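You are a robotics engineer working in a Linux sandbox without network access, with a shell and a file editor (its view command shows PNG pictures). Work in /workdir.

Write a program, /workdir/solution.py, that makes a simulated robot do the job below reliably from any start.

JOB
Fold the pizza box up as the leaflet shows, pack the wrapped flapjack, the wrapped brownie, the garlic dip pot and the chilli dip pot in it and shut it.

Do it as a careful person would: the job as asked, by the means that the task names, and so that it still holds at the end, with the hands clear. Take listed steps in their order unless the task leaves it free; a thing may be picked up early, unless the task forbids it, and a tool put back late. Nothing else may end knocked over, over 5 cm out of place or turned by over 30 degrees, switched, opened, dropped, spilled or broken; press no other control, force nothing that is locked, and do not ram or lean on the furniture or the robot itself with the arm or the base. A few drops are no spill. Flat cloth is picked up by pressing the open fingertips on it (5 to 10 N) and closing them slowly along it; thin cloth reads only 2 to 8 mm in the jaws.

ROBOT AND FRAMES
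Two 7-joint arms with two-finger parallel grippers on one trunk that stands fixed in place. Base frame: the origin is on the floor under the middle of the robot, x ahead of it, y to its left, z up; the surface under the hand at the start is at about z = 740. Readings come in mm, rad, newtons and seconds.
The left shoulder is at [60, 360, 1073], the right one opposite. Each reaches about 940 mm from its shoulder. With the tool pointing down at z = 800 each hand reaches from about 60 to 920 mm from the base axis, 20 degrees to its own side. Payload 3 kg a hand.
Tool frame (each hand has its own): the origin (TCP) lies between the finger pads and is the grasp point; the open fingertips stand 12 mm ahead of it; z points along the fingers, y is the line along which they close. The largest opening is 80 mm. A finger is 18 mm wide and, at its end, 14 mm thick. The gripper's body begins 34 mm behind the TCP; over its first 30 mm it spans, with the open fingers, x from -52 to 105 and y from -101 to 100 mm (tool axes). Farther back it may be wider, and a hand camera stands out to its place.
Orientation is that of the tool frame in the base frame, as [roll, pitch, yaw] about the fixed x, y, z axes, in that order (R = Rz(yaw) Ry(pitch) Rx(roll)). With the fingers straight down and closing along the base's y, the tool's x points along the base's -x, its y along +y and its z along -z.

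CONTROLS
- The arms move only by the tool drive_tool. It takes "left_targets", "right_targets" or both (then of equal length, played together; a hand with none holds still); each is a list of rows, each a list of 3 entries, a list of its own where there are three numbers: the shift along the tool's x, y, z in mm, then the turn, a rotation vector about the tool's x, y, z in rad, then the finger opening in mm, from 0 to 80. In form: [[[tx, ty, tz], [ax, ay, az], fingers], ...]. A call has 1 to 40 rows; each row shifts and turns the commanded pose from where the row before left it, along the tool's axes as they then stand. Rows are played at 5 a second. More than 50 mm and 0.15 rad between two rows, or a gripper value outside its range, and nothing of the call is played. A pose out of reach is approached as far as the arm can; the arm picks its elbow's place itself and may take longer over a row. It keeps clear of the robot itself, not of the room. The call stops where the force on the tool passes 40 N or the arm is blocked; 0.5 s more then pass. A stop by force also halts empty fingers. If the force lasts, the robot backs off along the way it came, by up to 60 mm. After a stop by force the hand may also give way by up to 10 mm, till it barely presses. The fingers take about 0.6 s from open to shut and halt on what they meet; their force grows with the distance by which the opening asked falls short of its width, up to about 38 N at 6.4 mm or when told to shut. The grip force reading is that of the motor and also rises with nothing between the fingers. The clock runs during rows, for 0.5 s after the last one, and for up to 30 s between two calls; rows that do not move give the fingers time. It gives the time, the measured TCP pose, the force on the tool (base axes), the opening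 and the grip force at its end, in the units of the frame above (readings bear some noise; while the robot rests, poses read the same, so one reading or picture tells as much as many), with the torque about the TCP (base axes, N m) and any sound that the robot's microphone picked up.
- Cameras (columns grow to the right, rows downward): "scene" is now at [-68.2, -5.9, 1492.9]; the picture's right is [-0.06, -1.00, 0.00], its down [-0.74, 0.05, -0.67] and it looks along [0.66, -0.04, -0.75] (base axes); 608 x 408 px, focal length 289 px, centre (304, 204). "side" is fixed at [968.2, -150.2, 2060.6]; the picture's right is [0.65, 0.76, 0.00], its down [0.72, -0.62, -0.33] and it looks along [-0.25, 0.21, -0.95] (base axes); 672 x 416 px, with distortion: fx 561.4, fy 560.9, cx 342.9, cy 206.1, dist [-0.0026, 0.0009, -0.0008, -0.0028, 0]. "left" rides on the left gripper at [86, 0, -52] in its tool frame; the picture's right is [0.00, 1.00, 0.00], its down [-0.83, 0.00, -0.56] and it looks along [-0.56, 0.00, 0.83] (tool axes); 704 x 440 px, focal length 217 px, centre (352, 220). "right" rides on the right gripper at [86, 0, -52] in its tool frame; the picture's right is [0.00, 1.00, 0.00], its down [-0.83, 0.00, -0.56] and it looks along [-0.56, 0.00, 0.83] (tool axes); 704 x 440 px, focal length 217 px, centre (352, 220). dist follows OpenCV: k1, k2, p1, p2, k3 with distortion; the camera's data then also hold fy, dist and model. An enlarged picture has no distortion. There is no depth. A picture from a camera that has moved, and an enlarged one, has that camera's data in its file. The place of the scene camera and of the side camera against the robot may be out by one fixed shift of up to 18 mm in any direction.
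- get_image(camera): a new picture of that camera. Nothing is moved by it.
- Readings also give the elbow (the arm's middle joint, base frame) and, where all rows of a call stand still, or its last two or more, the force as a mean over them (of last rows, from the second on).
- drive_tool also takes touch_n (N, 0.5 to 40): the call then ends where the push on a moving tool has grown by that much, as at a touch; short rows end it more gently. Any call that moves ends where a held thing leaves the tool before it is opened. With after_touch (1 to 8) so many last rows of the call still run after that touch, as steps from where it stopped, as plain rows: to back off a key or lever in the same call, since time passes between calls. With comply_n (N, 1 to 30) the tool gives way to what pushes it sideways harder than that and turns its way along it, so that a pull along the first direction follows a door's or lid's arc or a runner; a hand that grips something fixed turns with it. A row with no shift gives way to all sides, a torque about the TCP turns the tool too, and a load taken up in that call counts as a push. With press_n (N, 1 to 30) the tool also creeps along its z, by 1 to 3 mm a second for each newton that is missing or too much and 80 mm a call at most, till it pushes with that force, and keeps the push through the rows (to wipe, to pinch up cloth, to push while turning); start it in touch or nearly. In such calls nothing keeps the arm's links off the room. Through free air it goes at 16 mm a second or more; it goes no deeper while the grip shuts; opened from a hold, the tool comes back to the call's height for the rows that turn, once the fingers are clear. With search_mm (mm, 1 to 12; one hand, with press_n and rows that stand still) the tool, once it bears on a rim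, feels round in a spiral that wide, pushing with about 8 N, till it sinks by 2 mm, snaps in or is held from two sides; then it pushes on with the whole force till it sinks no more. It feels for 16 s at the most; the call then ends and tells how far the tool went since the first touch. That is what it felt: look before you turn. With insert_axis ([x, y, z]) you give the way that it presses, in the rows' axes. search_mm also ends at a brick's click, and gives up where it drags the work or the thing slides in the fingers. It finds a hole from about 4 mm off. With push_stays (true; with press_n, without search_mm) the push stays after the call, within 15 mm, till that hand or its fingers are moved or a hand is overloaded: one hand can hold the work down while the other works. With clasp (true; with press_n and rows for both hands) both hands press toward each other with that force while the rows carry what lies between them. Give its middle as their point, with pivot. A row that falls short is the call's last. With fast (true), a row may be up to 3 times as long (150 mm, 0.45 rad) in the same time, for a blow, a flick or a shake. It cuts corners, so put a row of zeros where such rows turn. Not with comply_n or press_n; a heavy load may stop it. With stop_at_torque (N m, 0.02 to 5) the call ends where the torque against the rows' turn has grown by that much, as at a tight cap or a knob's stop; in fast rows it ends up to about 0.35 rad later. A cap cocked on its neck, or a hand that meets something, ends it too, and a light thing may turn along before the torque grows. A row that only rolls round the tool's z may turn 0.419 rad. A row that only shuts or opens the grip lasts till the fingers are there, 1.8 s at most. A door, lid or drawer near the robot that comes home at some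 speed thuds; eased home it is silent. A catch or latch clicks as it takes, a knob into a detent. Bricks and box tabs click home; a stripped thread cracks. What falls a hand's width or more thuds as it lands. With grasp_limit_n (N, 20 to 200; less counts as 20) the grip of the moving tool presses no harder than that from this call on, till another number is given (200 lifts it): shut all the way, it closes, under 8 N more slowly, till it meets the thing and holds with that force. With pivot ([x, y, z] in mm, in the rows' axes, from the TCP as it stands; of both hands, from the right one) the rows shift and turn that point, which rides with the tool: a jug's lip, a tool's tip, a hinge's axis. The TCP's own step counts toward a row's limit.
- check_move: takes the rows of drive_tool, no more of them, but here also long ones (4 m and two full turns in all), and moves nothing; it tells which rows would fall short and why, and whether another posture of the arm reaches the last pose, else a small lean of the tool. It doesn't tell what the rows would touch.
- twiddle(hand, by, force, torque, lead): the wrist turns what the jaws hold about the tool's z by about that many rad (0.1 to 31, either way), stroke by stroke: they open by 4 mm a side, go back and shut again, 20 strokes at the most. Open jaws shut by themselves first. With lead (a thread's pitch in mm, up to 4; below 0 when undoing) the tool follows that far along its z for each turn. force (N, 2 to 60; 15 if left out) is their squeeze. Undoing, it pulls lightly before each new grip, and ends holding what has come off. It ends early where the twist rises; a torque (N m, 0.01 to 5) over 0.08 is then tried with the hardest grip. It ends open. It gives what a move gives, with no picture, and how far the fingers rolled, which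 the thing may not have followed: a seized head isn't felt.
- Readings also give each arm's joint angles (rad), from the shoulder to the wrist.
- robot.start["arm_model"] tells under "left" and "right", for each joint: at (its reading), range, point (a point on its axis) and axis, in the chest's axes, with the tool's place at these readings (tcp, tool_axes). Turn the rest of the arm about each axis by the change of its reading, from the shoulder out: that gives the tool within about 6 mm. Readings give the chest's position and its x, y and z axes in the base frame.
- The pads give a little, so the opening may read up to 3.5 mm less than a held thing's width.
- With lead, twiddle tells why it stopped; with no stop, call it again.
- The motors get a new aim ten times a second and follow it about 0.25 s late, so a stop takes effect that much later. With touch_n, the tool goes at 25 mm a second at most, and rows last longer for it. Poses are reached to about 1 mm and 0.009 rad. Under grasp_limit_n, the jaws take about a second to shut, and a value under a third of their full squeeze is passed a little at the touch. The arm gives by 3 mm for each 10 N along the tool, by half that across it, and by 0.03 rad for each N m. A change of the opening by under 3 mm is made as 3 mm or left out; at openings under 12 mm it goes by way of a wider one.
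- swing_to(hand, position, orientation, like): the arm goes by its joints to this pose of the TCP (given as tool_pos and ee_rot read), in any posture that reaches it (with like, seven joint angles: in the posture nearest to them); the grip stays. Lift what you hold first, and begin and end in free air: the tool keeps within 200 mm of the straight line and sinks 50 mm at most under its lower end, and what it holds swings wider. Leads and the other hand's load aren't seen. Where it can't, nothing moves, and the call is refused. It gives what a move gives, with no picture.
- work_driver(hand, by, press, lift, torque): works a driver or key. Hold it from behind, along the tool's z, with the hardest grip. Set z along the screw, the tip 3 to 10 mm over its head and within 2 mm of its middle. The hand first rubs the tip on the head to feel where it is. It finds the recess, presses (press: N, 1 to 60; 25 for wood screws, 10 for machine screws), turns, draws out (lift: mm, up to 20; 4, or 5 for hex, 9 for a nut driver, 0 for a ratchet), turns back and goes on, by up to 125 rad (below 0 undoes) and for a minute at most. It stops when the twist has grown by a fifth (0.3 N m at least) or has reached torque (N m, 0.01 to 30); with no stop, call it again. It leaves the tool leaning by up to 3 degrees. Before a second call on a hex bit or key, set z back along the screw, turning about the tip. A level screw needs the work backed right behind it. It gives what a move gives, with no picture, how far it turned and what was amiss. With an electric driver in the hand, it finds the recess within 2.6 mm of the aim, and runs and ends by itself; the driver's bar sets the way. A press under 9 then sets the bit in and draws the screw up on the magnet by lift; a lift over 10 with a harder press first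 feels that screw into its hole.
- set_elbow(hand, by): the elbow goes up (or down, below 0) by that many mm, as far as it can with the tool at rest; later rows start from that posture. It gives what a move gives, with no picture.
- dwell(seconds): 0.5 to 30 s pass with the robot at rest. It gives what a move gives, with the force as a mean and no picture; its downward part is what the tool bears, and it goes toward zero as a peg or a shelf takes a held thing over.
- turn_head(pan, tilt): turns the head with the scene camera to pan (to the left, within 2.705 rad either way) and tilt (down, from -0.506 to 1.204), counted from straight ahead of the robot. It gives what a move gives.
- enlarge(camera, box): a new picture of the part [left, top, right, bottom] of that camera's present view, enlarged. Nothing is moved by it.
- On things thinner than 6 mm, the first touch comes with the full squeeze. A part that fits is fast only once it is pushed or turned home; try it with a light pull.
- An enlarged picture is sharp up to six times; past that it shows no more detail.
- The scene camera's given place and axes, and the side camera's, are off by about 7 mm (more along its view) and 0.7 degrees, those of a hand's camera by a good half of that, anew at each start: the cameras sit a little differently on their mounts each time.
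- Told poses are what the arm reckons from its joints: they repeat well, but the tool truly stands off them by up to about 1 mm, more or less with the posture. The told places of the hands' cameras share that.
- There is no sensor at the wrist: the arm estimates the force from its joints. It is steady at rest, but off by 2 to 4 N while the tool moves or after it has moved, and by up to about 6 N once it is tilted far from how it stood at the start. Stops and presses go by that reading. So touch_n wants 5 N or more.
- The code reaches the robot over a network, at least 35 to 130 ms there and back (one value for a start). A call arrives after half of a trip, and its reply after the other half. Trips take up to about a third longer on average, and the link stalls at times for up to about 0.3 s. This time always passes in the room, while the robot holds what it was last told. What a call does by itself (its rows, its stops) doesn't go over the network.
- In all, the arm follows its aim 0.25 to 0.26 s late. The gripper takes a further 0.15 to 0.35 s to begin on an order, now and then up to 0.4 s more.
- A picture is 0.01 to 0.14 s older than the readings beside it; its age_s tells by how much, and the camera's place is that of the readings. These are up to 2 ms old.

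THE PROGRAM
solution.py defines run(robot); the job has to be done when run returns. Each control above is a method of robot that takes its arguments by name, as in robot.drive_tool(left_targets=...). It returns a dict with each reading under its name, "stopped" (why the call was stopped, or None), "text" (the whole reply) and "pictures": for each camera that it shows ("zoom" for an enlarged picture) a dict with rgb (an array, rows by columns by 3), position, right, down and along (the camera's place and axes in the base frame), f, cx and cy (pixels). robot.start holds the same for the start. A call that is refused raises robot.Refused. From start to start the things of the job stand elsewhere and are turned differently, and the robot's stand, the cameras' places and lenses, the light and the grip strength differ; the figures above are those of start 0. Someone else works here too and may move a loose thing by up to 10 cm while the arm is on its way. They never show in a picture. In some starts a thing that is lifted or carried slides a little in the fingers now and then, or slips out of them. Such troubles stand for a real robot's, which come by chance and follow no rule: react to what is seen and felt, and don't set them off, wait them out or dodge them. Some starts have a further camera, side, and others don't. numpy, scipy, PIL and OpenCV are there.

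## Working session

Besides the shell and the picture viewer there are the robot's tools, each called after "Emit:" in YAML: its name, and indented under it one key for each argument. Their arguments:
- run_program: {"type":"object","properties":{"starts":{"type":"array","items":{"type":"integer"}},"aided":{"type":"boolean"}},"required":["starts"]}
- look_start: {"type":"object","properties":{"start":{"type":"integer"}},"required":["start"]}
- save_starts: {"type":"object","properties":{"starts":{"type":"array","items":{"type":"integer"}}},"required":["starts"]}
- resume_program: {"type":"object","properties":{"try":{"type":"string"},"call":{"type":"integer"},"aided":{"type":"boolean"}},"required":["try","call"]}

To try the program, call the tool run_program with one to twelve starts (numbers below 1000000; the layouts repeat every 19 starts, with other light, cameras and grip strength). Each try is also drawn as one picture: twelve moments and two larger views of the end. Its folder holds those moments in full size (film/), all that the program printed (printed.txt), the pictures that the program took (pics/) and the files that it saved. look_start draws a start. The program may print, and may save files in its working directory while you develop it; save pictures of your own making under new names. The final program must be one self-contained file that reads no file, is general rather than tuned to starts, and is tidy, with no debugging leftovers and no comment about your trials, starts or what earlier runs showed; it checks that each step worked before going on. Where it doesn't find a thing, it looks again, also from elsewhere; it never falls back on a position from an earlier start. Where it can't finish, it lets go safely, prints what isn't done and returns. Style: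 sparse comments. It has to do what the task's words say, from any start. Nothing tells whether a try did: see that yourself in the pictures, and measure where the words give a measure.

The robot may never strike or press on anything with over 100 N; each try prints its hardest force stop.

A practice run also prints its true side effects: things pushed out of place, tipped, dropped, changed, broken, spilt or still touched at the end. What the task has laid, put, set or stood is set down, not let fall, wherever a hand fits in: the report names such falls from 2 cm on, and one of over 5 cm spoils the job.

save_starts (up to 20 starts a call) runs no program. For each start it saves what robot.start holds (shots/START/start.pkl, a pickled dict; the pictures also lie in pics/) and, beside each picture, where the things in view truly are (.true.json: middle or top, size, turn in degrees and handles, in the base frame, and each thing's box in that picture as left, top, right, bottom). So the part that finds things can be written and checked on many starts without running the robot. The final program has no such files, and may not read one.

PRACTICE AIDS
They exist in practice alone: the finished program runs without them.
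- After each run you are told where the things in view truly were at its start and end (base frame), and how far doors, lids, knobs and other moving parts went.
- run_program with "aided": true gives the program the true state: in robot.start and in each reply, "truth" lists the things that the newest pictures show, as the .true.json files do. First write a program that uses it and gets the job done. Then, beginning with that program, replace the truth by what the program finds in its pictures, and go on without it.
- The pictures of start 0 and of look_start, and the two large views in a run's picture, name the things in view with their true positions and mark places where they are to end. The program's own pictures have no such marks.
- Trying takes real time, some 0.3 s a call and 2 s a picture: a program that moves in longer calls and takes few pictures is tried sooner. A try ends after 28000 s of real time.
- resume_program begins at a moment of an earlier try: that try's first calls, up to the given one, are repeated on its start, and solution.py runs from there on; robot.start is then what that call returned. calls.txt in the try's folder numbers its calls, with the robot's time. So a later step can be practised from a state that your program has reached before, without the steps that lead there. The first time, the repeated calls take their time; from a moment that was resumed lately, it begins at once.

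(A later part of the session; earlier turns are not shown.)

```bash
cd /workdir; cat src/f_job.py
```

```text
GRIP_HEIGHT = 6  # of the fingertips over the food's underside
CARRY_HEIGHT, SHUT_HEIGHT = 55, 49  # of the fingertips over the table
FINGERS = np.array([(x * (8.7 + .04 * k), y * (14 + .22 * k), -k) for x in (1, -1) for y in (1, -1) for k in (0, 24)])


def at_edge(hinge, side, angle, radius, lean=0, rise=0):
    """The corner of an open pad on the free edge of a side, as that swings about the hinge's y."""
    tip = radius * cos(angle), 0, radius * sin(angle) + rise
    return hinge(tip, rot_y(lean) @ down(-10 * side), 80, (-8.5, -40 * side, 12))


def within(low, high):
    return lambda *angles: low < min(angles) and max(angles) < high


class Grip(NamedTuple):
    frame: Frame
    heading: float
    shift: float  # from the middle of the food, along it
    room: float


class Job(Bench):
    def ease_side(self, side):
        """One hand holds the side down; the other lifts the rest of the blank by its far edge."""
        arms, holder, worker = self.arms, *HANDS[::side]
        far = self.angle(('side', -side))
        outward, inward = [self.box.sub(91.5 * side, -72, 90 + turn * side) for turn in (-90, 90)]

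        def holding(z):
            return outward((17, 5 * side, z), down(0, 12, 90 * side), 0)

        def arc(angle, depth, rise=0):
            return at_edge(inward, -side, angle, 183 + 39.3 * cos(far) - depth, angle / 4, rise)

        def seat(depth):
            arms.go({worker: [arc(0, -6, 4), arc(0, -5, -1), arc(0, depth, -1)]}, step=5)
            return depth if far > 5 else arms.bear(worker, partial(arc, 1), depth, 15)
        self.approach({holder: holding(11), worker: arc(0, -12, 12)})
        arms.press([holder], 18)
        depth, top = (seat(6), 35) if far > 5 else (seat(10), 33)
        if far <= 5:  # a small lift leaves a flat edge just off the table, which gives a deeper hold
            arms.go({worker: [arc(a, depth) for a in (2, 3.5, 5, 8, 11, 11, 8, 5, 3, 1.5, 1, 1)] + [arc(1, 0)]})
            depth = seat(10)
        arms.go({worker: [arc(a, depth) for a in (2, 3.5, *np.linspace(5, top, 12))]})
        arms.wait(3)
        arms.go({worker: [arc(a, depth) for a in (29, 24, 19, 15, 11, 8)] + [arc(7, 0), arc(7, -12)]}, step=15)
        arms.go({holder: [holding(16)]}, step=3)
        self.expect({('side', side): 10})

    def raise_side(self, side):
        """One hand holds the base; the other bends the side well over, so that it springs back upright."""
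        arms, worker, holder = self.arms, *HANDS[::side]
        start, hinge = min(self.angle(('side', side)), 90), self.box.sub(91.5 * side, -72, 90 - 90 * side)

        def beside(depth, above=0):
            return at_edge(hinge, side, 0, 39.3 * cos(start) - depth, 0, max(1.5, 39.3 * sin(start) - 6) + above)

        def arc(angle, depth=0):
            radius, lean, rise = [np.interp(angle, (18, 26, 34, 43, 52, 62), values) for values in (
                (39 - depth, 39 - depth, 39 - depth, 37 - depth / 2, 35, 32.3),
                (0, 2, 6, 11, 16, 20), (-5, -6, -6, -6, -6, 0))]
            return at_edge(hinge, side, angle, radius, lean, rise)
        self.approach({holder: hinge((-116, 0, 11), down(180, 18), 0), worker: beside(-12, 10)})
        arms.press([holder], 18)
        arms.go({worker: [beside(-6)]}, step=5)
        depth = arms.bear(worker, beside, 6, 12) if start < 20 else 4
        arms.go({worker: [arc(a, depth) for a in (18, 26, 34, 43, 52, *np.linspace(62, 148, 8)) if a > start + 3]})
        for top in range(152, 173, 4):
            arms.go({worker: [arc(top)] + STILL * 2})
            if arms.load(worker) > 19:
                break
        arms.wait(4)
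        arms.go({worker: [arc(a) for a in np.linspace(top - 15, 65, 4)] + [at_edge(hinge, side, 46, 54, 20)]})
        self.expect({('side', side): 90, ('front ear', side): -28, ('back ear', side): -28})

    def fold_ears(self, ear):
        arms, end = self.arms, 1 if ear == 'back ear' else -1
        worker, holder = HANDS[::end]
        starts = {side: min(-25, self.angle((ear, side))) for side in (1, -1) if self.angle((ear, side)) < 65}
        first = max(starts)

        def pushing(side, angle, gap=0):
            turn = end * side
            rotation = down(90 * turn, 10)
            along, out = vec(-sin(angle), turn * cos(angle), 0), vec(cos(angle), turn * sin(angle), 0)
            tip = (6, 0, 16) + 33 * along + (1.4 + gap - (FINGERS @ rotation.T @ out).min()) * out
            return self.box.sub(91.5 * side, 93.3 * end, 90 - 90 * side)(tip, rotation, 0)
        self.approach({holder: self.box((0, -55 * end, 10), down(-90 * end, 12), 0),
                       worker: pushing(first, starts[first], 8)})
        arms.press([holder], 12)
        for side, start in starts.items():
            if side != first:
                arms.travel({worker: pushing(side, start, 8)}, 65)
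            arms.go({worker: [pushing(side, a) for a in np.linspace(start + 10, 154, 10)]})
            arms.wait(4)
            arms.go({worker: [pushing(side, a, gap) for a, gap in ((135, 0), (110, 0), (85, 3))]})
            self.expect({(ear, side): 90})

    def tip_over(self, tip, rotation, crease, angle, **holder):
        """Pinches a wall and tips the box over a crease of its base, which bends that crease against the table."""
        def tipped(a, sink=0):
            frame = self.box.hinged(vec(0, crease, CARD / 2), rot_x(-np.sign(crease) * a))
            p, goal, _ = frame(tip, rotation)
            return p - (0, 0, sink), goal, None
        self.approach({'left': self.box(tip, rotation, 36), **holder})
        self.pinch('left', tipped(0))
        if holder:
            self.arms.press(holder, 12)
        angles = np.linspace(0, angle, int(angle / 7) + 2)
        self.arms.go({'left': [tipped(a, 1) for a in angles[1:]]})
        self.arms.wait(3)
        self.arms.go({'left': [tipped(a) for a in angles[-2::-1]] + [(None, None, 36)] + STILL})

    def ease_front(self):
        self.tip_over((92, 55, 14), down(90, 20), -96.5, 34, right=self.box((0, -113, 12), down(270, 20), 0))
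        self.expect({'front': 15})

    def hold_base(self, goal):
        self.approach({'left': self.box((30, 62, 11), down(90, 18), 0), 'right': goal})
        self.arms.press(['left'], 18)

    def raise_front(self):
        wide, start = 83.5, self.angle('front')

        def pushing(x, z):
            return self.box.sub(-20, -96.5, -90)((x, 0, z), down(0, 7), 0, (-8.7, 0, 12))

        def arc(angle, gap=-4):
            return pushing(wide * cos(angle) + gap, max(6, wide * sin(angle) - 16))
        self.hold_base(pushing(wide * cos(start) + 12, 14 + wide * sin(start) / 2))
        self.arms.go({'right': [arc(start, 8), *map(arc, np.linspace(start, 75, 9)), pushing(0, 68)]}, step=8)
        self.arms.wait(2)
        self.arms.go({'right': [pushing(38, 65), pushing(68, 65), pushing(74, 100)]}, step=15)
        self.expect({'front': 46})

    def on_front(self, out, z, opening, lean=0, finger=1):
        """The tip of a pad (1 the inner, -1 the outer, 0 midway) in line with one of the front wall's tabs."""
        return self.box.sub(-49, -96.5, -90)((out, 0, z), down(-90, lean, 0), opening, (0, finger * opening / 2, 12))

    def roll_front(self):
        """The back of one finger stands the wall up and tips it over; the jaws then close on it."""
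        arms, pad, start, curled = self.arms, self.on_front, self.angle('front'), self.angle('inner') > 20

        def edge(angle, gap=0):
            return pad(83.5 * cos(angle) + 14 + gap, 83.5 * sin(angle) - 11, 50)

        def back(angle, gap=0):
            return pad(39 * cos(angle) + 1.4 + gap, 39 * sin(angle) - 6, 80, 18, -1)

        def curling(angle):
            out, lean = -6.8 - 32.5 * cos(angle) - 1.4 * sin(angle), np.interp(angle, (0, 65), (12, 0))
            z = 40.5 - 32.5 * sin(angle) + 1.4 * cos(angle) - np.interp(angle, (55, 75), (3, 0))
            return pad(out, z, (2.5 - out + 3 * (angle < 20)) / cos(lean), lean)
        self.hold_base(back(start, 12) if curled else edge(start, 12))
        if curled:
            arms.go({'right': [*map(back, np.linspace(start, 92, 4)), pad(1, 34, 46, 18, -1)] + STILL}, step=7)
        else:
            arms.go({'right': [*map(edge, np.linspace(start, 68, 3)), pad(30, 77, 50), pad(15, 81, 50)]}, step=10)
            way = [pad(14 - 41 * sin(a) + 1.4 * cos(a), 40.5 + 41 * cos(a) + 1.4 * sin(a), 50, a / 6)
                   for a in (10, 20, 30, 40, 48, 55)]
            arms.go({'right': way + [pad(-31, 55, 50, 12), pad(-39.5, 40, 50, 12)]}, step=7)
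        self.expect({'front': 52, 'top': 55, 'inner': 45})
        for angle in (15, 30, 45, 55, 65, 75):
            arms.go({'right': [curling(angle)]}, step=6)
            if arms.load('right') > 28:
                raise Trouble('the wall jams')
            if angle == 30:
                arms.go({'left': arms.up('left', 60) + [self.box((30, 220, 100), down(90, 18))]})
        self.latch_tabs()

    def latch_tabs(self):
        """Pinches the double wall and rocks it: outward frees tabs that jam on the base, inward clicks them home."""
        arms = self.arms

        def astride(lean, opening=0, z=11):
            return self.on_front(-3.4 + lean / 14, z, opening, lean, 0)
        arms.clicks = 0
        arms.go({'right': [astride(0)] + STILL * 6})
        for lean in (-4, -8, -12, 12, 0, -6, -12, -16, 16, 0, -8, -14, -20):
            arms.go({'right': [astride(lean)] + STILL * 2})
            if arms.clicks > 1:
                self.expect({'front': 89.5, 'top': 80, 'inner': 99})
                break
        opening = 30 if arms.clicks > 1 else 70
        arms.go({'right': [astride(0, opening)] + STILL * 2 + [astride(0, opening, 55)]})

    def raise_back(self):
        self.tip_over((0, -93.1, 16), down(180), 96.5, 90)
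        self.expect({'back': 32})

    def on_lid(self, x, y, opening, **angles):
        """The left hand in line with the lid's flap, with these angles at the creases."""
        return self.box.bent(angles).panels['flap']((x, y, CARD / 2), rot_x(-90) @ down(180), opening)

    def fold_wing(self, side):
        """The left hand holds the lid up; a finger of the right one pushes the wing over and flat."""
        arms, rest = self.arms, self.angle('back')
        held = next((a for a in (36, 40, 44) if spare_reach(*at_wing(a), self.box.place[None]) > 20), 48)

        def holding(y, opening, back=rest):
            return self.on_lid(50 * side, y, opening, back=back, flap=0)

        def pad(x, z):
            lid = self.box.bent({'back': held}).panels['lid']
            return lid((side * (86.5 + x), 270, CARD / 2 + z), down(-90, 15, 90 - 90 * side), 80, (0, -40 * side, 12))

        def edge(a, push):
            return pad(31.5 * cos(a) - 2.1 - push * cos(15), 31.5 * sin(a) - 7.7 + push * sin(15))

        def face(a, radius=25):
            return pad(radius * cos(a) + 1.4 * sin(a), radius * sin(a) - 1.4 * cos(a))
        self.approach({'left': holding(385, 50), 'right': pad(50, 70)})
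        arms.go({'left': [holding(305, 50)]})
        self.pinch('left', holding(305, 0))
        arms.go({'left': [holding(305, 0, a) for a in np.linspace(rest, held, 5)[1:]]})
        arms.go({'right': [edge(0, -8)]})
        arms.go({'right': [edge(0, 0), edge(0, 3)] + STILL}, step=4)
        arms.go({'right': [edge(a, 3) for a in (4, 8, 16, 24, 24, 34, 46, 58, 70, 70)]
                 + [face(a) for a in (90, 105, 120, 135, 150, 160)]})
        for z in (4, -1, -4, -7, -10):
            arms.go({'right': [pad(-24, z)] + STILL})
            if arms.load('right') > 14:
                break
        arms.wait(1)
        arms.go({'right': [face(160), face(135), face(110), face(85, 27), pad(15, 45), pad(15, 80)]})
        arms.go({'left': [holding(305, 0, a) for a in np.linspace(held, rest, 5)[1:]]
                 + [(None, None, 50)] + STILL + [holding(385, 50)]})
        self.expect({('wing', side): 98})

    def fold_flap(self):
        """Bends it part of the way only: it has to spring against the front wall to keep the lid shut."""
        arms, start = self.arms, self.angle('flap')
        self.approach({'left': self.on_lid(0, 385, 40)})
        arms.go({'left': [self.on_lid(0, 330.3, 40)]})
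        self.pinch('left', self.on_lid(0, 330.3, 0))
        arms.go({'left': [self.on_lid(0, 330.3, 0, flap=a) for a in np.linspace(start, 112, 15)[1:]]})
        arms.wait(4)
        arms.go({'left': [self.on_lid(0, 330.3, 0, flap=a) for a in np.linspace(112, 66, 7)[1:]]
                 + [(None, None, 24)] + STILL + [self.on_lid(0, 380, 24, flap=66)]})
        self.expect({'flap': 64})

    def grip(self, name):
        """Bars are taken across, pots from any side, so that the fingers keep clear of other food and the walls."""
        item, (length, width) = self.food[name], FOOD[name].size
        fingers = [(x, side * (width / 2 + y), 0) for x in (-10, 0, 10) for y in (7, 16, 26) for side in (1, -1)]

        def option(heading, shift):
            frame = Frame(item.origin, rot_z(heading - 180)).sub(shift, 0)
            tips = frame.point(fingers)
            gaps = [-FOOD[key].depth(FOOD[key].size, *other.local(tips).T[:2]).max()
                    for key, other in self.food.items() if key != name]
            walls = ((np.abs(self.box.local(tips)[:, :2]).max(1) - 91) * (-1 if self.in_box(item) else 1)).min() - 4
            return Grip(frame, heading, shift, min(10, walls, *gaps))
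        if FOOD[name].round:
            options = [option(heading, 0) for heading in range(170, 351, 5)]
        else:
            options = [option(260 + wrap(item.yaw - 260, 180), shift) for shift in np.linspace(-.3, .3, 13) * length]
        return max(options, key=lambda grip: grip.room - abs(grip.heading - 250) / 30 - abs(grip.shift) / 5)

    def spot(self, name):
        x, y, yaw = FOOD[name].spot
        return Frame(self.box.point((x, y, CARD)), self.box.axes @ rot_z(yaw))

    def in_place(self, name):
        """While more is to come it has to keep to its spot; after that, only clear of the wings and the flap."""
        item, food, spot = self.food[name], FOOD[name], self.spot(name)
        if self.outside():
            return max(norm(item.origin - spot.origin), np.ptp(food.size) * abs(sin(item.yaw - spot.yaw))) < 8
        rim = self.box.point(np.pad(patch((-77, 77, -79, 94)), ((0, 0), (0, 1))))
        return food.depth(food.size, *item.local(rim).T[:2]).max() < 0

    def track(self, name):
        """Brings the right hand over it and makes sure of its place."""
        for _ in range(4):
            item = self.see_food(name, self.food[name], self.grip(name).heading)
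            steady = item is not None and norm((item.origin - self.food[name].origin)[:2]) < 12
            self.food[name] = item or self.find_food(name)
            if steady:
                return
        raise Trouble('it is not where it was')

    def pick_up(self, place, width):
        arms = self.arms

        def above(z):
            return place((0, 0, z), down(180), width + 14)
        arms.go({'right': [above(70), above(50)] + STILL}, step=15)
        arms.go({'right': [above(GRIP_HEIGHT)] + STILL}, step=15, touch_n=10)
        arms.go({'right': [(None, None, 0)] + STILL * 2}, grasp_limit_n=20)
        if not width - 16 < arms.opening('right') < width + 5:
            raise Trouble('it is not in the jaws')

    def set_down(self, place, width):
        """Lowers the food until something bears it, and opens past its widest part: a pot may be held under its rim."""
        arms = self.arms

        def at(z):
            return place((0, 0, GRIP_HEIGHT + z), down(180))
        arms.travel({'right': at(0)}, CARRY_HEIGHT, land=False)
        arms.go({'right': [at(13)] + STILL * 2}, step=15)
        free = arms.force('right')[2]
        for z in (8, 4, 0):
            arms.go({'right': [at(z)] + STILL * 2})
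            if arms.force('right')[2] - free > 6:
                break
        arms.go({'right': [(None, None, width + 8)] + STILL * 2})
        arms.go({'right': [at(40), at(80)]}, step=25, grasp_limit_n=200)

    def nudge(self, name):
        """Draws food that lies too near a wall toward its spot, with a fingertip on its top."""
        arms, item = self.arms, self.food[name]
        way = (self.spot(name).origin - item.origin) * (1, 1, 0)
        way *= min(1, 25 / norm(way))
        self.approach({'right': ROOM(item.origin + (0, 0, FOOD[name].height + 6 - TABLE), down(250), 0)})
        arms.press(['right'], 5)
        arms.go({'right': [(arms.aim['right'][0] + way, None, None)] + STILL}, step=4)
        arms.go({'right': arms.up('right', 85)})

    def stow(self, name):
        arms, width = self.arms, FOOD[name].size[1]
        self.track(name)
        grip = self.grip(name)
        if grip.room < -6 and self.in_box(self.food[name]):
            self.nudge(name)
            raise Trouble('it lay too near a wall')
        goal = self.spot(name).sub(grip.shift, 0)
        self.pick_up(grip.frame, width)
        try:
            arms.go({'right': arms.up('right', CARRY_HEIGHT)}, step=15)
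            arms.travel({'right': goal((0, 0, 0), down(180))}, CARRY_HEIGHT, land=False)
            self.glance(HANDS)
            self.set_down(goal, width)
        except Trouble:
            arms.wait(1.5)
            if arms.grip['right'] == 0 and arms.opening('right') > 30:
                self.set_down(grip.frame, width)
            raise
        self.food[name] = self.spot(name)
        self.track(name)
        if not self.in_place(name):
            raise Trouble('it does not lie in its place')

    def outside(self):
        return [name for name, item in self.food.items() if not self.in_box(item)]

    def pack(self, name):
        """Packs it, but first what leaves the fingers no room beside it."""
        for key in [key for key in self.outside() if key != name] + [name]:
            self.track(key)
        while not self.in_place(name):
            self.stow(max([name, *self.outside()], key=lambda key: min(3, self.grip(key).room)))

    def count_food(self):
        for name in FOOD:
            self.pack(name)

    def lid_pose(self, back, lid, y, lean, opening=0, shift=0):
        """The left hand's forward finger on the outside of the lid, with these angles at the creases."""
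        box, outer = self.box, 14 * (90 - lid > lean)
        spot = box.local(box.bent({'back': back, 'lid': lid}).panels['lid'].point((0, y + outer * (opening > 0), 0)))
        return box(spot + (0, shift, 0), down(180, lean, 90), opening, (0, -opening / 2 - outer, 12))

    def tucking(self, y, z=50):
        return self.box((0, y, z), down(270, np.interp(y, (-82, -60), (20, 27))), 0, (-8.7, 0, 12))

    def lower_lid(self):
        """The left hand brings the lid down while the right one first holds the box, then tucks the flap in."""
        arms, tucking, back, lid = self.arms, self.tucking, self.angle('back'), self.angle('lid')
        near, far = 205.6, 135.6 + 90 / sin(max(lid, 32))

        def wall(opening):
            return self.box((-91.5, -58, 24), down(270, 18), opening)

        def behind(back, lid, lean, y=far):
            return self.lid_pose(back, lid, y, lean)

        def astride(lid, lean=26, shift=3):
            return self.lid_pose(90, lid, near, lean, 80, shift)

        def bring(angle, tries):
            """The arm gives, so it is aimed further until its reading shows the lid at this angle."""
            aim, finger = angle, (0, -40, 12)
            for _ in range(tries):
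                arms.go({'left': [astride(aim)] + STILL * 2}, step=5)
                lag = (Frame(*arms.pose('left')).point(finger) - Frame(*astride(angle)[:2]).point(finger))[2] / 1.2
                if lag < .8:
                    return True
                aim += min(lag, 3)
        self.approach({'left': self.lid_pose(back + 3, lid, 400, 30), 'right': wall(20)})
        self.pinch('right', wall(0))
        arms.go({'left': [behind(back - 8, lid, 53, 350), behind(back - 8, lid, 53)]})
        arms.go({'left': [behind(a, lid, np.interp(a, (40, 90), (53, 45))) for a in np.linspace(back, 90, 9)]
                 + [behind(90, a, 45) for a in np.linspace(lid, max(lid, 32), 5)[1:]]})
        lid = max(lid, 32) + 3
        arms.go({'left': [behind(90, lid - 2, 42, .84 * far + .16 * near), behind(90, lid - 1, 38, (far + near) / 2),
                          self.lid_pose(90, lid, near, 34, 40), astride(lid, 32, 0)] + STILL}, step=20)
        arms.go({'right': [wall(20)] + STILL})
        arms.go({'right': [self.box((-91.5, -72, 70), down(270, 20)), self.box((-60, -190, 80), down(270, 20), 0),
                           tucking(-160, 60)]})
        arms.go({'left': [astride(a, np.interp(a, (35, 60), (32, 26)), np.interp(a, (35, 70), (0, 3)))
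                          for a in np.linspace(lid, 75, 8)[1:]]})
        if not bring(78.5, 3):
            raise Trouble('the lid does not come down')
        arms.go({'right': [tucking(-115)]})
        arms.go({'right': [tucking(-82)]}, step=5)
        if not bring(83, 5):
            arms.go({'left': [astride(65)]}, step=5)
            raise Trouble('the flap does not go in')
        arms.go({'right': [tucking(-100), tucking(-120, 75)]}, step=12)
        arms.go({'right': [tucking(-60, 84), tucking(-60, 66)]})
        arms.go({'right': [tucking(-60, SHUT_HEIGHT)]}, step=4)
        arms.go({'left': [astride(65, shift=12), self.box((0, 120, 130), down(180, 25, 90))]})

    def shut_lid(self):
        if self.angle('back') + self.angle('lid') < 165:
            self.lower_lid()
        else:
            self.approach({'right': self.tucking(-60, 85)})
            self.arms.go({'right': [self.tucking(-60, SHUT_HEIGHT)]}, step=4)
        self.arms.wait(3)
        self.arms.go({'right': [self.tucking(-60, 60)]}, step=4)
        self.expect({'back': 87, 'lid': 93, 'flap': 86})

    def steps(self):
        """Each step: its name, the room it needs, its action, the creases it bends and a test of their angles."""
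        both = ('right', 1), ('left', -1)
        return [
            *[(f'{name} side eased', FOR_SIDES, partial(self.ease_side, side), [('side', side)], within(6, 105))
              for name, side in both],
            *[(f'{name} side up', FOR_SIDES, partial(self.raise_side, side), [('side', side)], within(78, 105))
              for name, side in both],
            *[(f'{ear}s in', FOR_WALLS, partial(self.fold_ears, ear), [(ear, 1), (ear, -1)], within(65, 180))
              for ear in ('back ear', 'front ear')],
            ('front wall eased', FOR_WALLS, self.ease_front, ['front'], within(5, 100)),
            ('front wall up', FOR_WALLS, self.raise_front, ['front'], within(33, 100)),
            ('front wall rolled over', FOR_WALLS, self.roll_front, ['front'], within(80, 100)),
            ('back wall up', FOR_LID, self.raise_back, ['back'], within(24, 100)),
            *[(f'{name} wing in', FOR_LID, partial(self.fold_wing, side), [('wing', side)], within(75, 125))
              for name, side in both],
            ('flap in', FOR_LID, self.fold_flap, ['flap'], within(45, 100)),
            *[(f'{name} packed', FOR_LID, partial(self.pack, name)) for name in FOOD],
            ('food counted', FOR_LID, self.count_food),
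            ('lid shut', FOR_LID, self.shut_lid, ['back', 'lid'], lambda back, lid: back > 78 and back + lid > 173),
        ]

    def carry_out(self, name, needs, action, creases=(), test=None):
        """Tries the step until the cameras show that it has worked. Steps without creases check themselves."""
        for _ in range(4):
            try:
                self.settle(needs)
                action()
                if not creases:
                    return True
            except Trouble as trouble:
                print(f'{name}: {trouble}')
                self.let_go()
            self.survey(*creases)
            if creases and test(*map(self.angle, creases)):
                return True
        return False

    def clear_blank(self):
        cover, home = covered(self.calibrate(), self.box), self.box.origin
        for _ in range(5):
            try:
                if len(cover) < 8 or not self.uncover(cover, home):
                    return
            except Trouble as trouble:
                print(f'clearing the blank: {trouble}')
                self.let_go()
            cover = covered(self.calibrate(), self.box)
        raise Trouble('something lies on the blank')

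    def start(self):
        self.clear_blank()
        for name in FOOD:
            self.find_food(name)
        self.survey()


def run(robot):
    job = Job(robot)
    steps = job.steps()
    try:
        job.start()
        while steps and job.carry_out(*steps[0]):
            del steps[0]
    except Lost as thing:
        print(f'Cannot find {thing}.')
    except Exception as trouble:
        print(f'Stopped: {trouble}')
    if steps:
        job.let_go()
        print('Not done: ' + ', '.join(step[0] for step in steps))
    else:
        print('The box is folded, packed and shut.')
```

View /workdir/runs/096_start123/film.png

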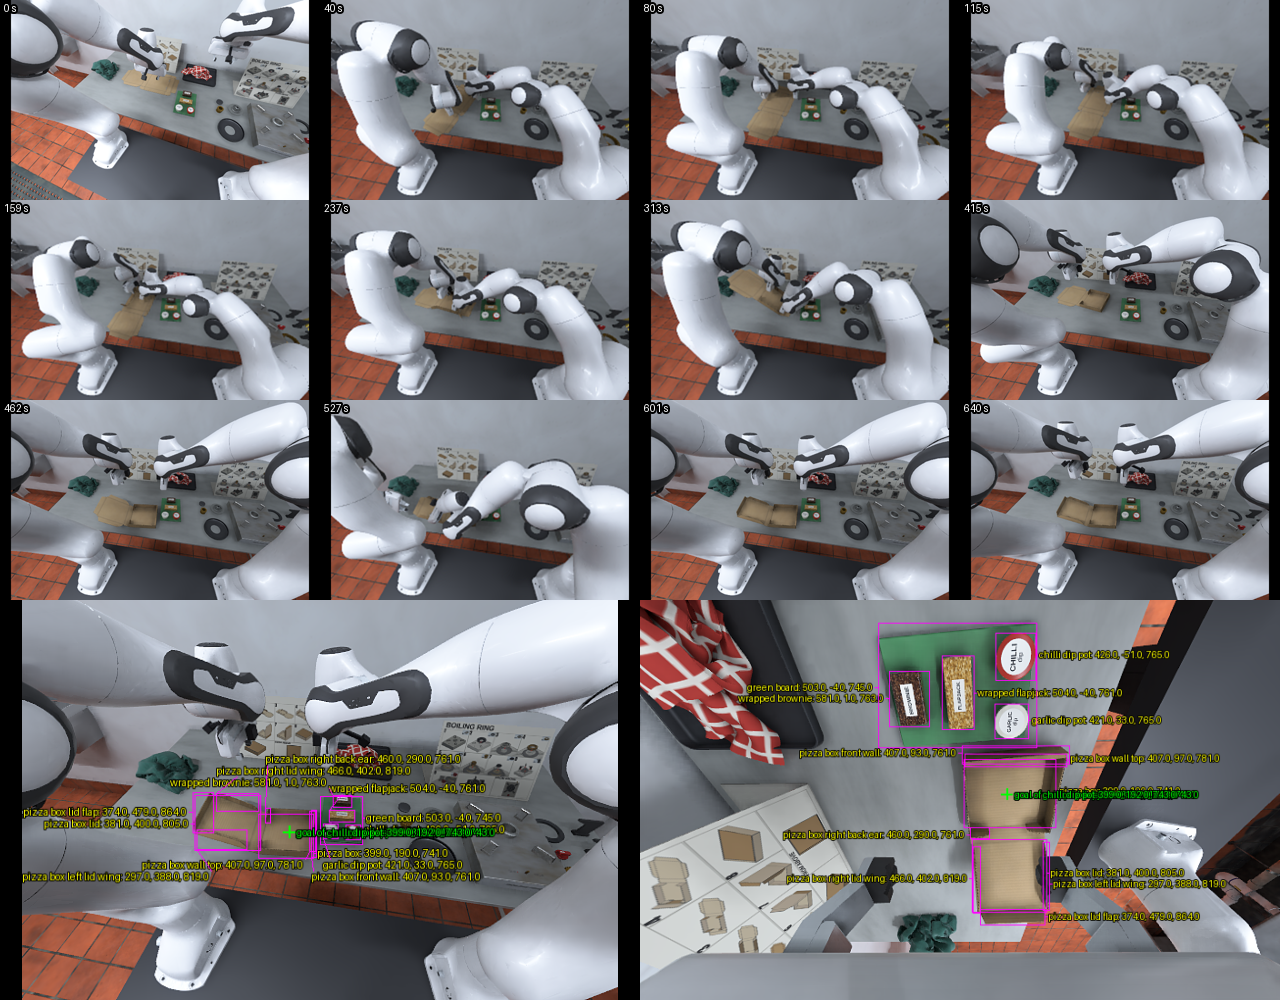

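```bash
cd /workdir; tail -130 runs/096_start123/calls.txt | cut -c1-120; ls runs/096_start123/pics | grep png | tail -80 | tr '\n' ' '; cat over.py; cat zz.py; cat build
```

```text
260 428.6 s drive_tool
261 430.0 s drive_tool
262 434.0 s drive_tool
263 434.1 s get_image
264 434.2 s get_image
265 434.4 s get_image
266 438.1 s drive_tool
267 438.3 s get_image
268 441.6 s drive_tool
269 443.2 s drive_tool
270 446.5 s drive_tool
271 450.1 s dwell
272 454.3 s drive_tool
273 458.9 s drive_tool
274 459.0 s get_image
275 459.2 s get_image
276 461.6 s drive_tool
277 461.7 s get_image
278 461.8 s get_image
279 462.0 s get_image
280 466.4 s drive_tool
281 466.5 s get_image
282 466.7 s get_image
283 468.3 s drive_tool
284 469.4 s drive_tool
285 471.4 s drive_tool
286 472.9 s drive_tool
287 474.7 s drive_tool
288 476.1 s drive_tool
289 479.9 s drive_tool
290 480.9 s drive_tool
291 481.9 s drive_tool
292 482.9 s drive_tool
293 483.9 s drive_tool
294 485.5 s dwell
295 487.3 s drive_tool
296 490.9 s drive_tool
297 496.0 s drive_tool
298 496.1 s get_image
299 496.3 s get_image
300 498.7 s drive_tool
301 498.8 s get_image
302 498.9 s get_image
303 499.1 s get_image
304 503.5 s drive_tool
305 503.6 s get_image
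306 503.7 s get_image
307 505.5 s drive_tool
308 506.5 s drive_tool
309 508.3 s drive_tool
310 509.8 s drive_tool
311 510.8 s drive_tool
312 512.2 s drive_tool
313 516.0 s drive_tool
314 517.0 s drive_tool
315 518.1 s drive_tool
316 519.1 s drive_tool
317 520.1 s drive_tool
318 521.7 s dwell
319 523.6 s drive_tool
320 527.4 s drive_tool
321 531.9 s drive_tool
322 532.0 s get_image
323 532.2 s get_image
324 534.6 s drive_tool
325 534.7 s get_image
326 534.9 s get_image
327 535.0 s get_image
328 539.8 s drive_tool
329 539.9 s get_image
330 546.7 s drive_tool
331 549.2 s drive_tool
332 552.3 s drive_tool
333 553.7 s drive_tool
334 558.1 s drive_tool
335 558.2 s get_image
336 558.3 s get_image
337 558.5 s get_image
338 562.6 s drive_tool
339 562.7 s get_image
340 564.5 s drive_tool
341 565.5 s drive_tool
342 567.3 s drive_tool
343 570.8 s drive_tool
344 575.4 s dwell
345 578.2 s drive_tool
346 582.2 s drive_tool
347 582.3 s get_image
348 582.4 s get_image
349 584.8 s drive_tool
350 584.9 s get_image
351 585.1 s get_image
352 585.2 s get_image
353 589.9 s drive_tool
354 590.0 s get_image
355 591.7 s drive_tool
356 593.1 s drive_tool
357 597.5 s drive_tool
358 597.6 s get_image
359 597.7 s get_image
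360 600.2 s drive_tool
361 600.3 s get_image
362 600.4 s get_image
363 600.6 s get_image
364 605.1 s drive_tool
365 605.3 s get_image
366 607.0 s drive_tool
367 608.4 s drive_tool
368 612.8 s drive_tool
369 615.8 s swing_to
370 615.9 s get_image
371 616.1 s get_image
372 618.5 s drive_tool
373 618.6 s get_image
374 618.7 s get_image
375 618.9 s get_image
376 623.3 s drive_tool
377 623.4 s get_image
378 625.5 s drive_tool
379 627.0 s drive_tool
380 631.4 s drive_tool
381 633.6 s swing_to
382 633.8 s get_image
383 633.9 s get_image
384 636.3 s drive_tool
385 636.4 s get_image
386 636.6 s get_image
387 636.7 s get_image
388 638.6 s drive_tool
389 640.0 s drive_tool
208_left.png 209_right.png 210_scene.png 212_left.png 213_right.png 223_left.png 224_right.png 226_left.png 227_right.png 228_scene.png 230_left.png 231_right.png 239_left.png 240_right.png 242_left.png 243_right.png 244_scene.png 246_left.png 253_left.png 254_right.png 255_scene.png 257_left.png 258_right.png 283_left.png 284_right.png 286_left.png 287_right.png 288_scene.png 290_left.png 296_left.png 297_right.png 298_scene.png 300_left.png 308_left.png 309_right.png 311_left.png 312_right.png 313_scene.png 315_left.png 316_right.png 333_left.png 334_right.png 336_left.png 337_right.png 338_scene.png 340_left.png 341_right.png 358_left.png 359_right.png 361_left.png 362_right.png 363_scene.png 365_left.png 371_left.png 372_right.png 373_scene.png 375_left.png 383_left.png 384_right.png 386_left.png 387_right.png 388_scene.png 390_left.png 394_left.png 395_right.png 397_left.png 398_right.png 399_scene.png 401_left.png 406_left.png 407_right.png 409_left.png 410_right.png 411_scene.png 413_left.png 418_left.png 419_right.png 421_left.png 422_right.png 423_scene.png 

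# ---------------- development overlay ----------------
import sys, pickle, base64, zlib, traceback, time
np.set_printoptions(precision=1, suppress=True, linewidth=250)
_LOG = open('log.txt', 'w')
_print = print
def log(*a):
    _LOG.write(' '.join(str(x) for x in a) + '\n'); _LOG.flush()
def print(*a):
    log('PRINT', *a); _print(*[str(x)[:110] for x in a])
SH = {'left side': 'Ls', 'right side': 'Rs', 'left front ear': 'Lfe', 'right front ear': 'Rfe', 'left back ear': 'Lbe', 'right back ear': 'Rbe', 'front wall': 'Fw', 'wall top': 'Top', 'inner wall': 'In', 'back wall': 'Bw', 'lid': 'Lid', 'left lid wing': 'Lw', 'right lid wing': 'Rw', 'lid flap': 'Fl'}
KEY = {('side', -1): 'Ls', ('side', 1): 'Rs', ('front ear', -1): 'Lfe', ('front ear', 1): 'Rfe', ('back ear', -1): 'Lbe', ('back ear', 1): 'Rbe', 'front': 'Fw', 'top': 'Top', 'inner': 'In', 'back': 'Bw', 'lid': 'Lid', ('wing', -1): 'Lw', ('wing', 1): 'Rw', 'flap': 'Fl'}
class Spy:
    def __init__(s, robot):
        s.r, s.start, s.Refused, s.n, s.job, s.true, s.last, s.t = robot, robot.start, robot.Refused, 0, None, {}, {}, 0
        s.note(robot.start); s.changes()
    def note(s, r):
        s.t = r.get('t', s.t)
        for t in r.get('truth') or []:
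            k = SH.get(t['name'][10:])
            if k: s.true[k] = t['now']
            elif t['name'] == 'pizza box': s.true['box'] = vec(*t['centre'], t['yaw'], t['tilt'])
            elif 't-shirt' in t['name']: s.true['tee'] = vec(*t['centre'])
            elif t['name'] in FOOD or t['name'] == 'green board': s.true[t['name']] = vec(*t['centre'], t['yaw'], t.get('tilt', 0))
    def changes(s):
        o = []
        for k, v in s.true.items():
            if np.abs(v - s.last.get(k, 0)).max() > 1.5:
                s.last[k] = v; o.append(f"{k.replace('wrapped ', '').replace(' dip pot', '')}={v if np.isscalar(v) else v.astype(int)}")
        return ' '.join(o)
    def where(s):
        f, o = sys._getframe(2), []
        while f:
            if f.f_globals is globals() and f.f_code.co_name not in ('go', 'run', 'carry_out', 'w', '<listcomp>', '<dictcomp>', '_run'): o.append(f'{f.f_code.co_name}:{f.f_lineno}')
            f = f.f_back
        return '<'.join(o[:2])
    def __getattr__(s, name):
        def call(**kw):
            s.n += 1
            try: r = getattr(s.r, name)(**kw)
            except s.Refused as e:
                log(f'[{s.n}] REFUSED', name, s.where(), e); raise
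            s.note(r)
            if name in ('drive_tool', 'dwell', 'swing_to'):
                B, o = s.job.box, []
                for h in HANDS:
                    F = vec(*r.get(h + '_mean force', r[h + '_ft_force'])) @ B.axes
                    if h + '_targets' in kw or kw.get('hand') == h:
                        R = Rotation.from_euler('xyz', r[h + '_ee_rot']).as_matrix()
                        o.append(f"{h[0]}{B.local(r[h + '_tool_pos'] + R @ TIP).round().astype(int)}F{F.round().astype(int)}o{r[h + '_opening']:.0f}" + (f"g{r[h + '_finger_force']:.0f}" if r[h + '_finger_force'] > 3 else ''))
                    elif norm(F) > 7: o.append(f'({h[0]}F{F.round().astype(int)})')
                if name == 'swing_to': o.append(str(np.round(r[kw['hand'] + '_joint angles'], 1)))
                extra = [l for l in r['text'].split('\n') if l and not l.startswith(('t:', 'left_', 'right_', 'chest', 'head', 'left joints', 'right joints', 'stops so far'))]
                log(f"[{s.n} {s.t:.0f}] {s.where()}", *o, ('STOP ' + r['stopped'][:100]) if r['stopped'] else '', extra or '', s.changes())
            return r
        return call
def _err(j):
    t = j.robot.true.get('box')
    return '' if t is None else f'err {np.r_[(j.box.origin - t[:3])[:2], wrap(j.box.yaw - t[3])]}'
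def _wrap(cls, name, after):
    f = getattr(cls, name)
    def w(j, *a, **k):
        try: r = f(j, *a, **k)
        except Exception as e:
            log(f'  ## {name} raised {type(e).__name__} {e}'); raise
        after(j, r, *a); return r
    setattr(cls, name, w)
AG = []
_agreement = agreement
def agreement(views, box):
    AG.append(round(float(_agreement(views, box)), 2)); return AG[-1]
def _ag():
    o = list(AG); AG.clear(); return o
_wrap(Bench, 'calibrate', lambda j, r: log('  == calibrate', j.box.place, _err(j), _ag(), j.errors))
_covered = covered
def covered(views, box):
    c = _covered(views, box); log('  == covered', len(c), *((box.local(c).min(0), box.local(c).max(0)) if len(c) else ())); return c
_wrap(Bench, 'survey', lambda j, r, *c: log(f'  == survey @{j.robot.n}', j.box.place, _err(j), _ag(), *[f"{KEY[k]} {j.angle(k):.0f}/{j.robot.true.get(KEY[k])}" for k in c], j.robot.changes()))
_wrap(Bench, 'glance', lambda j, r, *c: log(f'  == glance @{j.robot.n}', _err(j), _ag(), j.robot.changes()))
def _food(j, r, name, *a):
    t = j.robot.true.get(name)
    log(f'  == food @{j.robot.n}', name, None if r is None else np.r_[r.origin, r.yaw], '' if t is None or r is None else f'err {np.r_[(r.origin - t[:3])[:2], wrap(r.yaw - t[3], 180)]}', SC)
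    SC.clear()
SC = []
_match = match_food
def match_food(*a):
    r = _match(*a); SC.append(round(float(r[1]), 2)); return r
_wrap(Bench, 'find_food', _food); _wrap(Bench, 'see_food', _food)
_wrap(Table, 'better_place', lambda t, r, needs, box: r is not None and log('  == move to', r, 'margin', t.margin(needs, box.place[None]), '->', t.margin(needs, r[None]), 'edge', t.edge))
VIEWS = {}
def _view(j, v, camera, *a):
    r = {k: x for k, x in j.arms.reading.items() if k.startswith(HANDS)}
    VIEWS[j.robot.n] = dict(camera=camera, reading=r, place=j.box.place, fold=j.box.fold, true=dict(j.robot.true), errors=dict(j.errors), white=v.white, where=j.robot.where(), food={k: f.place for k, f in j.food.items()})
    open('views.pkl', 'wb').write(pickle.dumps(VIEWS))
_wrap(Bench, 'view', _view)
_carry = Job.carry_out
def _dump(j):
    d = {k: v for k, v in j.__dict__.items() if k not in ('robot', 'arms', 'scene', 'box', 'table', 'food', 'start')}
    return dict(d=d, box=(j.box.place, j.box.fold), food={k: (v.origin, v.axes) for k, v in j.food.items()}, table=dict(j.table.__dict__))
def carry_out(j, name, *a):
    if name in SKIP: return True
    log(f'#### {name} @{j.robot.n} t={j.robot.t}')
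    STATES[name] = (j.robot.n, _dump(j)); open('states.pkl', 'wb').write(zlib.compress(pickle.dumps(STATES)))
    if name == UNTIL: raise SystemExit
    return _carry(j, name, *a)
Job.carry_out = carry_out
STATES, SKIP = {}, []
_init = Job.__init__
def __init__(j, robot):
    _init(j, robot); robot.job = j
    if RESUME:
        name, n, st = pickle.loads(zlib.decompress(base64.b64decode(RESUME)))
        robot.n = n; j.__dict__.update(st['d']); j.box = Box(*st['box']); j.table.__dict__.update(st['table'])
        j.food = {k: Frame(*v) for k, v in st['food'].items()}
        names = [s[0] for s in j.steps()]; SKIP.extend(names[:names.index(name)])
        j.start = lambda: setattr(j, 'scene', j.view('scene'))
Job.__init__ = __init__
_run = run
def run(robot):
    t0 = time.process_time(); spy = Spy(robot)
    try: _run(spy)
    except SystemExit: pass
    except Exception: log(traceback.format_exc()); _print('EXC', traceback.format_exc()[-300:])
    log('END', spy.t, 'cpu', round(time.process_time() - t0), {k: v for k, v in spy.true.items()})
from PIL import Image
import glob,sys
fs=sorted(f for f in glob.glob(f'runs/{sys.argv[1]}*/pics/*.png') if '000_' not in f and (len(sys.argv)<3 or sys.argv[2] in f))[-6:]
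print([f.split('/')[-1] for f in fs])
ims=[Image.open(f).convert('RGB') for f in fs]
M=Image.new('RGB',(1344,416*((len(ims)+1)//2)))
for k,i in enumerate(ims):
    i.thumbnail((672,416)); M.paste(i,(k%2*672,k//2*416))
M.thumbnail((1200,1100)); M.save('v/a.png')
#!/usr/bin/env python3
"""./build            final
   ./build dev [until=STEP] [from=RUN:STEP]"""
import sys,glob,pickle,zlib,base64
s=''.join(open(f).read() for f in sorted(glob.glob('/workdir/src/[a-f]_*.py')))
if 'dev' in sys.argv:
    o=dict(a.split('=',1) for a in sys.argv[1:] if '=' in a); R=None
    if 'from' in o:
        run,step=o['from'].split(':'); d=sorted(glob.glob(f'/workdir/runs/{run}') or glob.glob(f'/workdir/runs/{run}*'))[0]
        S=pickle.loads(zlib.decompress(open(d+'/states.pkl','rb').read())); k=[k for k in S if k.startswith(step)][0]
        R=base64.b64encode(zlib.compress(pickle.dumps((k,*S[k])))).decode(); print('resume',d[14:],'call',S[k][0],k)
    s+=open('/workdir/over.py').read()+f"UNTIL={o.get('until')!r}\nRESUME={R!r}\n"
    if 'extra' in o: s+=open(o['extra']).read()
compile(s,'solution.py','exec'); open('/workdir/solution.py','w').write(s)
```

```bash
cd /workdir; cat > mm.py <<'E'
from PIL import Image
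import sys,glob
d=glob.glob(f'runs/{sys.argv[1]}*/pics')[0]
fs=[glob.glob(f'{d}/{n}_*.png')[0] for n in sys.argv[2:]]
ims=[Image.open(f).convert('RGB') for f in fs]
M=Image.new('RGB',(1408,440*((len(ims)+1)//2)))
for k,i in enumerate(ims):
    i.thumbnail((704,440)); M.paste(i,(k%2*704,k//2*440))
M.save('v/a.png')
E
python3 mm.py 096_start123 383 384 386 387 388 390; cp v/a.png v/b.png; python3 mm.py 096_start123 358 359 361 362 365 375; cat runs/096_start123/pics/383_left.json
```

```text
{"position": [590.2, 495.7, 1053.5], "right": [1.0, 0.0022, -0.0022], "down": [0.0031, -0.8257, 0.5641], "along": [-0.0005, -0.5641, -0.8257], "f": 217.0, "cx": 352.0, "cy": 220.0, "age_s": 0.125}
```

View /workdir/v/b.png

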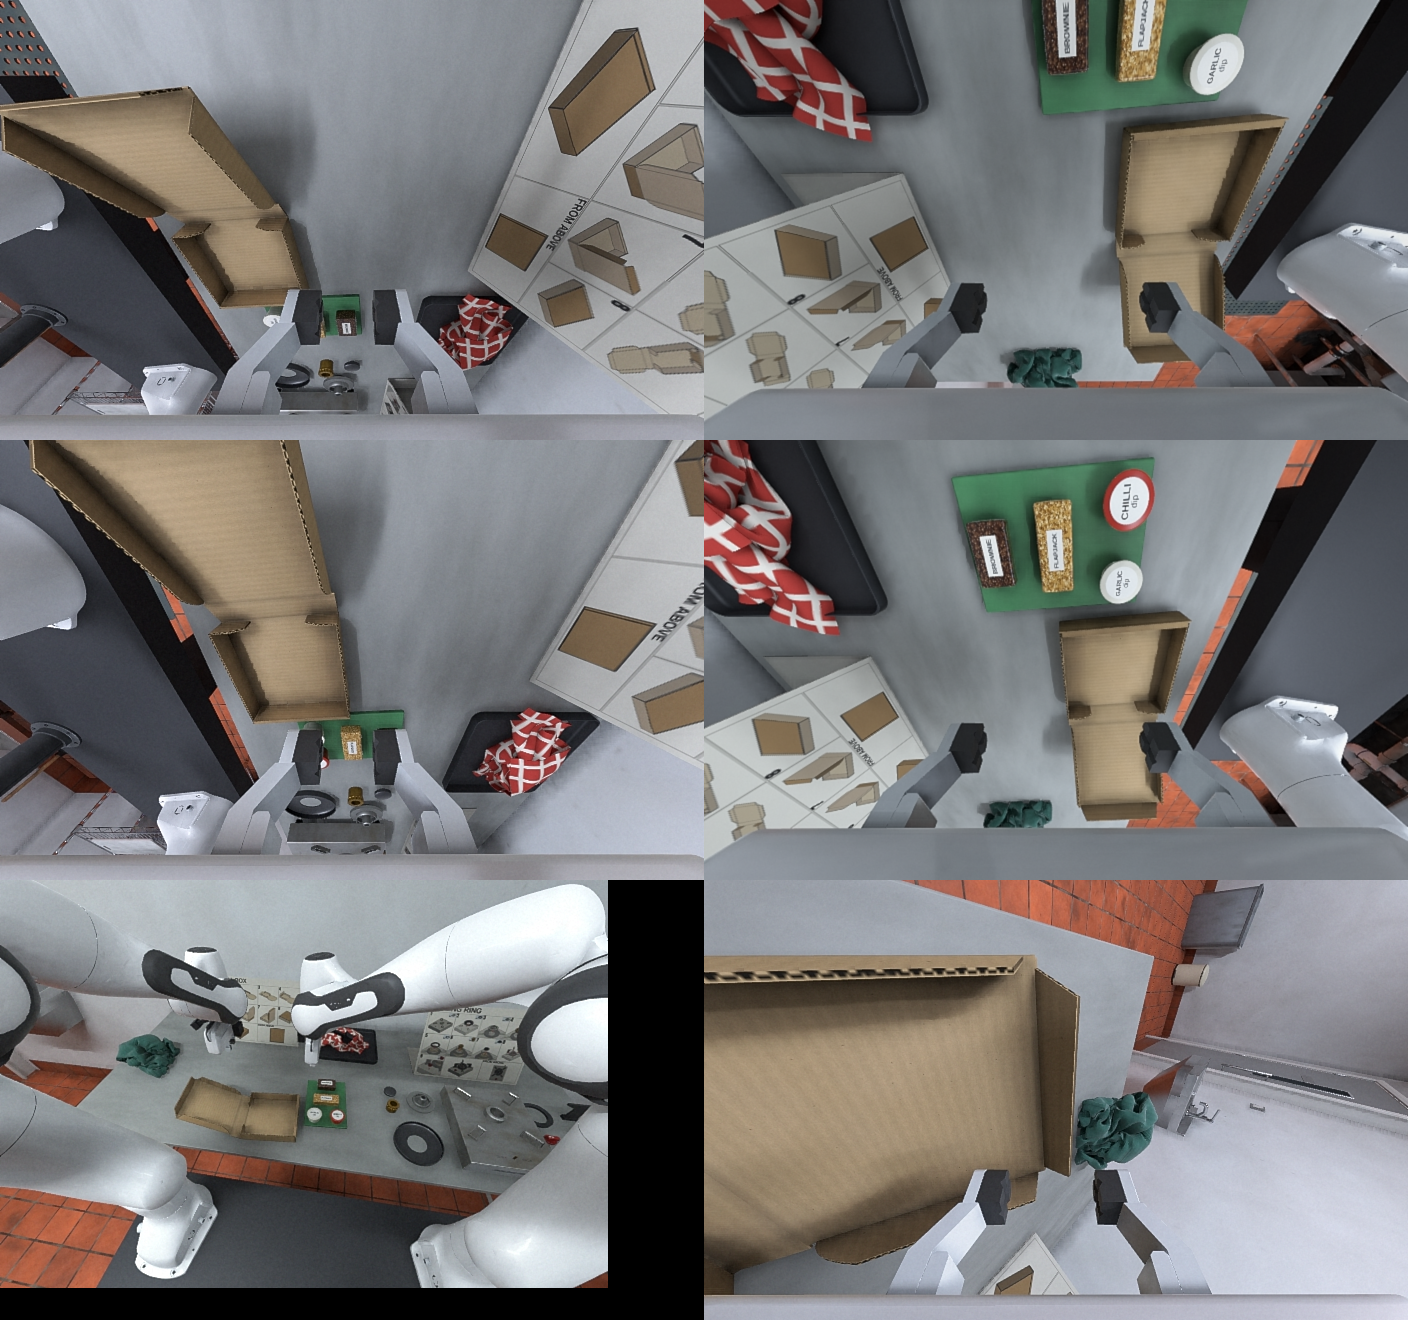

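```bash
cd /workdir; ./build dev "until=wrapped flapjack packed"; cat S; cat R; cat vv.py | head -60
```

```text
#!/bin/bash
# ./S RUN [grep-pattern]  : summary lines of a run's log
for d in $(ls -d runs/$1 2>/dev/null || ls -d runs/$1*); do echo "--- $d"; grep -E "${2:-^####|==|##|STOP|PRINT|REFUSED|END|Trace|heard|reach}" $d/log.txt | sed -E 's/ +/ /g; s/\[ /[/g; s/ \]/]/g' | cut -c1-${W:-170}; done
#!/bin/bash
# ./R RUN from-pattern to-pattern : the full log between two patterns
sed -n "/$2/,/${3:-END}/p" $(ls -d runs/$1 2>/dev/null || ls -d runs/$1*)/log.txt | sed -E 's/ +/ /g; s/\[ /[/g; s/ \]/]/g' | cut -c1-${W:-200}
"""offline views of a run"""
import glob,json,pickle,zlib,sys,os
from PIL import Image
exec(''.join(open(f).read() for f in sorted(glob.glob('/workdir/src/[a-f]_*.py'))))
np.set_printoptions(precision=1,suppress=True,linewidth=200)
KEY = {('side', -1): 'Ls', ('side', 1): 'Rs', ('front ear', -1): 'Lfe', ('front ear', 1): 'Rfe', ('back ear', -1): 'Lbe', ('back ear', 1): 'Rbe', 'front': 'Fw', 'top': 'Top', 'inner': 'In', 'back': 'Bw', 'lid': 'Lid', ('wing', -1): 'Lw', ('wing', 1): 'Rw', 'flap': 'Fl'}
class Rob:
    def __init__(s,r): s.start=r
def picture(d,n):
    ns=[int(l.split()[0]) for l in open(d+'/calls.txt') if 'get_image' in l or 'enlarge' in l]
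    fs=sorted((f for f in glob.glob(f'{d}/pics/*.png') if '/000_' not in f),key=lambda f:int(os.path.basename(f).split('_')[0]))
    f=fs[ns.index(n)-len(ns)]; p={k:np.array(v) for k,v in json.load(open(f[:-3]+'json')).items()}; p['rgb']=np.array(Image.open(f).convert('RGB')); return p
_V={}
def meta(run):
    d=sorted(glob.glob(f'/workdir/runs/{run}') or glob.glob(f'/workdir/runs/{run}*'))[0]
    if d not in _V: _V[d]=pickle.load(open(d+'/views.pkl','rb'))
    return d,_V[d]
def load(run,n):
    d,V=meta(run); m=V[n]; c=m['camera']; arms=Arms(Rob(m['reading']))
    v=View(c,picture(d,n),arms.pose(c)[1] if c in HANDS else np.eye(3),m['errors'][c],m['white'],robot_solids(arms,c)); v.pic=picture(d,n)['rgb']; v.m=m
    v.believed=Box(m['place'],m['fold'])
    t=m['true']
    if 'box' in t: v.true=Box((*t['box'][:2],t['box'][3]),{k:t.get(s,0) for k,s in KEY.items()})
    return v
def draw(v,box,k=2,reach=4,crop=True):
    im=cv2.resize(v.pic,None,fx=k,fy=k,interpolation=cv2.INTER_CUBIC); P=lambda p:tuple(np.int32((p+.5)*k))
    e=Edges(v,box,reach); spots=v.pixels(edge_points(box,v.eye.origin)); miss=np.full(len(e.seen),99.); miss[e.seen]=e.misses(box)
    for p in spots[~e.use]: cv2.circle(im,P(p.clip(-9,3000)),0,(0,0,255),-1)
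    for p,m,s in zip(spots[e.use],miss,e.scale): cv2.circle(im,P(p),1,(0,255,0) if abs(m)<max(2,s) else (255,255,0) if m<99 else (255,0,0),-1)
    if crop:
        lo=np.clip(spots.min(0)-15,0,v.size[::-1])*k; hi=np.clip(spots.max(0)+15,0,v.size[::-1])*k; im=im[int(lo[1]):int(hi[1]),int(lo[0]):int(hi[0])]
    return im
def show(ims,cols=2):
    h=max(i.shape[0] for i in ims); w=max(i.shape[1] for i in ims); M=np.zeros((h*((len(ims)+cols-1)//cols),w*min(cols,len(ims)),3),np.uint8)
    for k,i in enumerate(ims): M[k//cols*h:k//cols*h+i.shape[0],k%cols*w:k%cols*w+i.shape[1]]=i
    I=Image.fromarray(M); I.thumbnail((1500,1100)); I.save('/workdir/v/a.png')
if __name__=='__main__':
    vs=[load(sys.argv[1],int(n)) for n in sys.argv[2].split(',')]
    show([draw(v,getattr(v,sys.argv[3] if len(sys.argv)>3 else 'true')) for v in vs])
```

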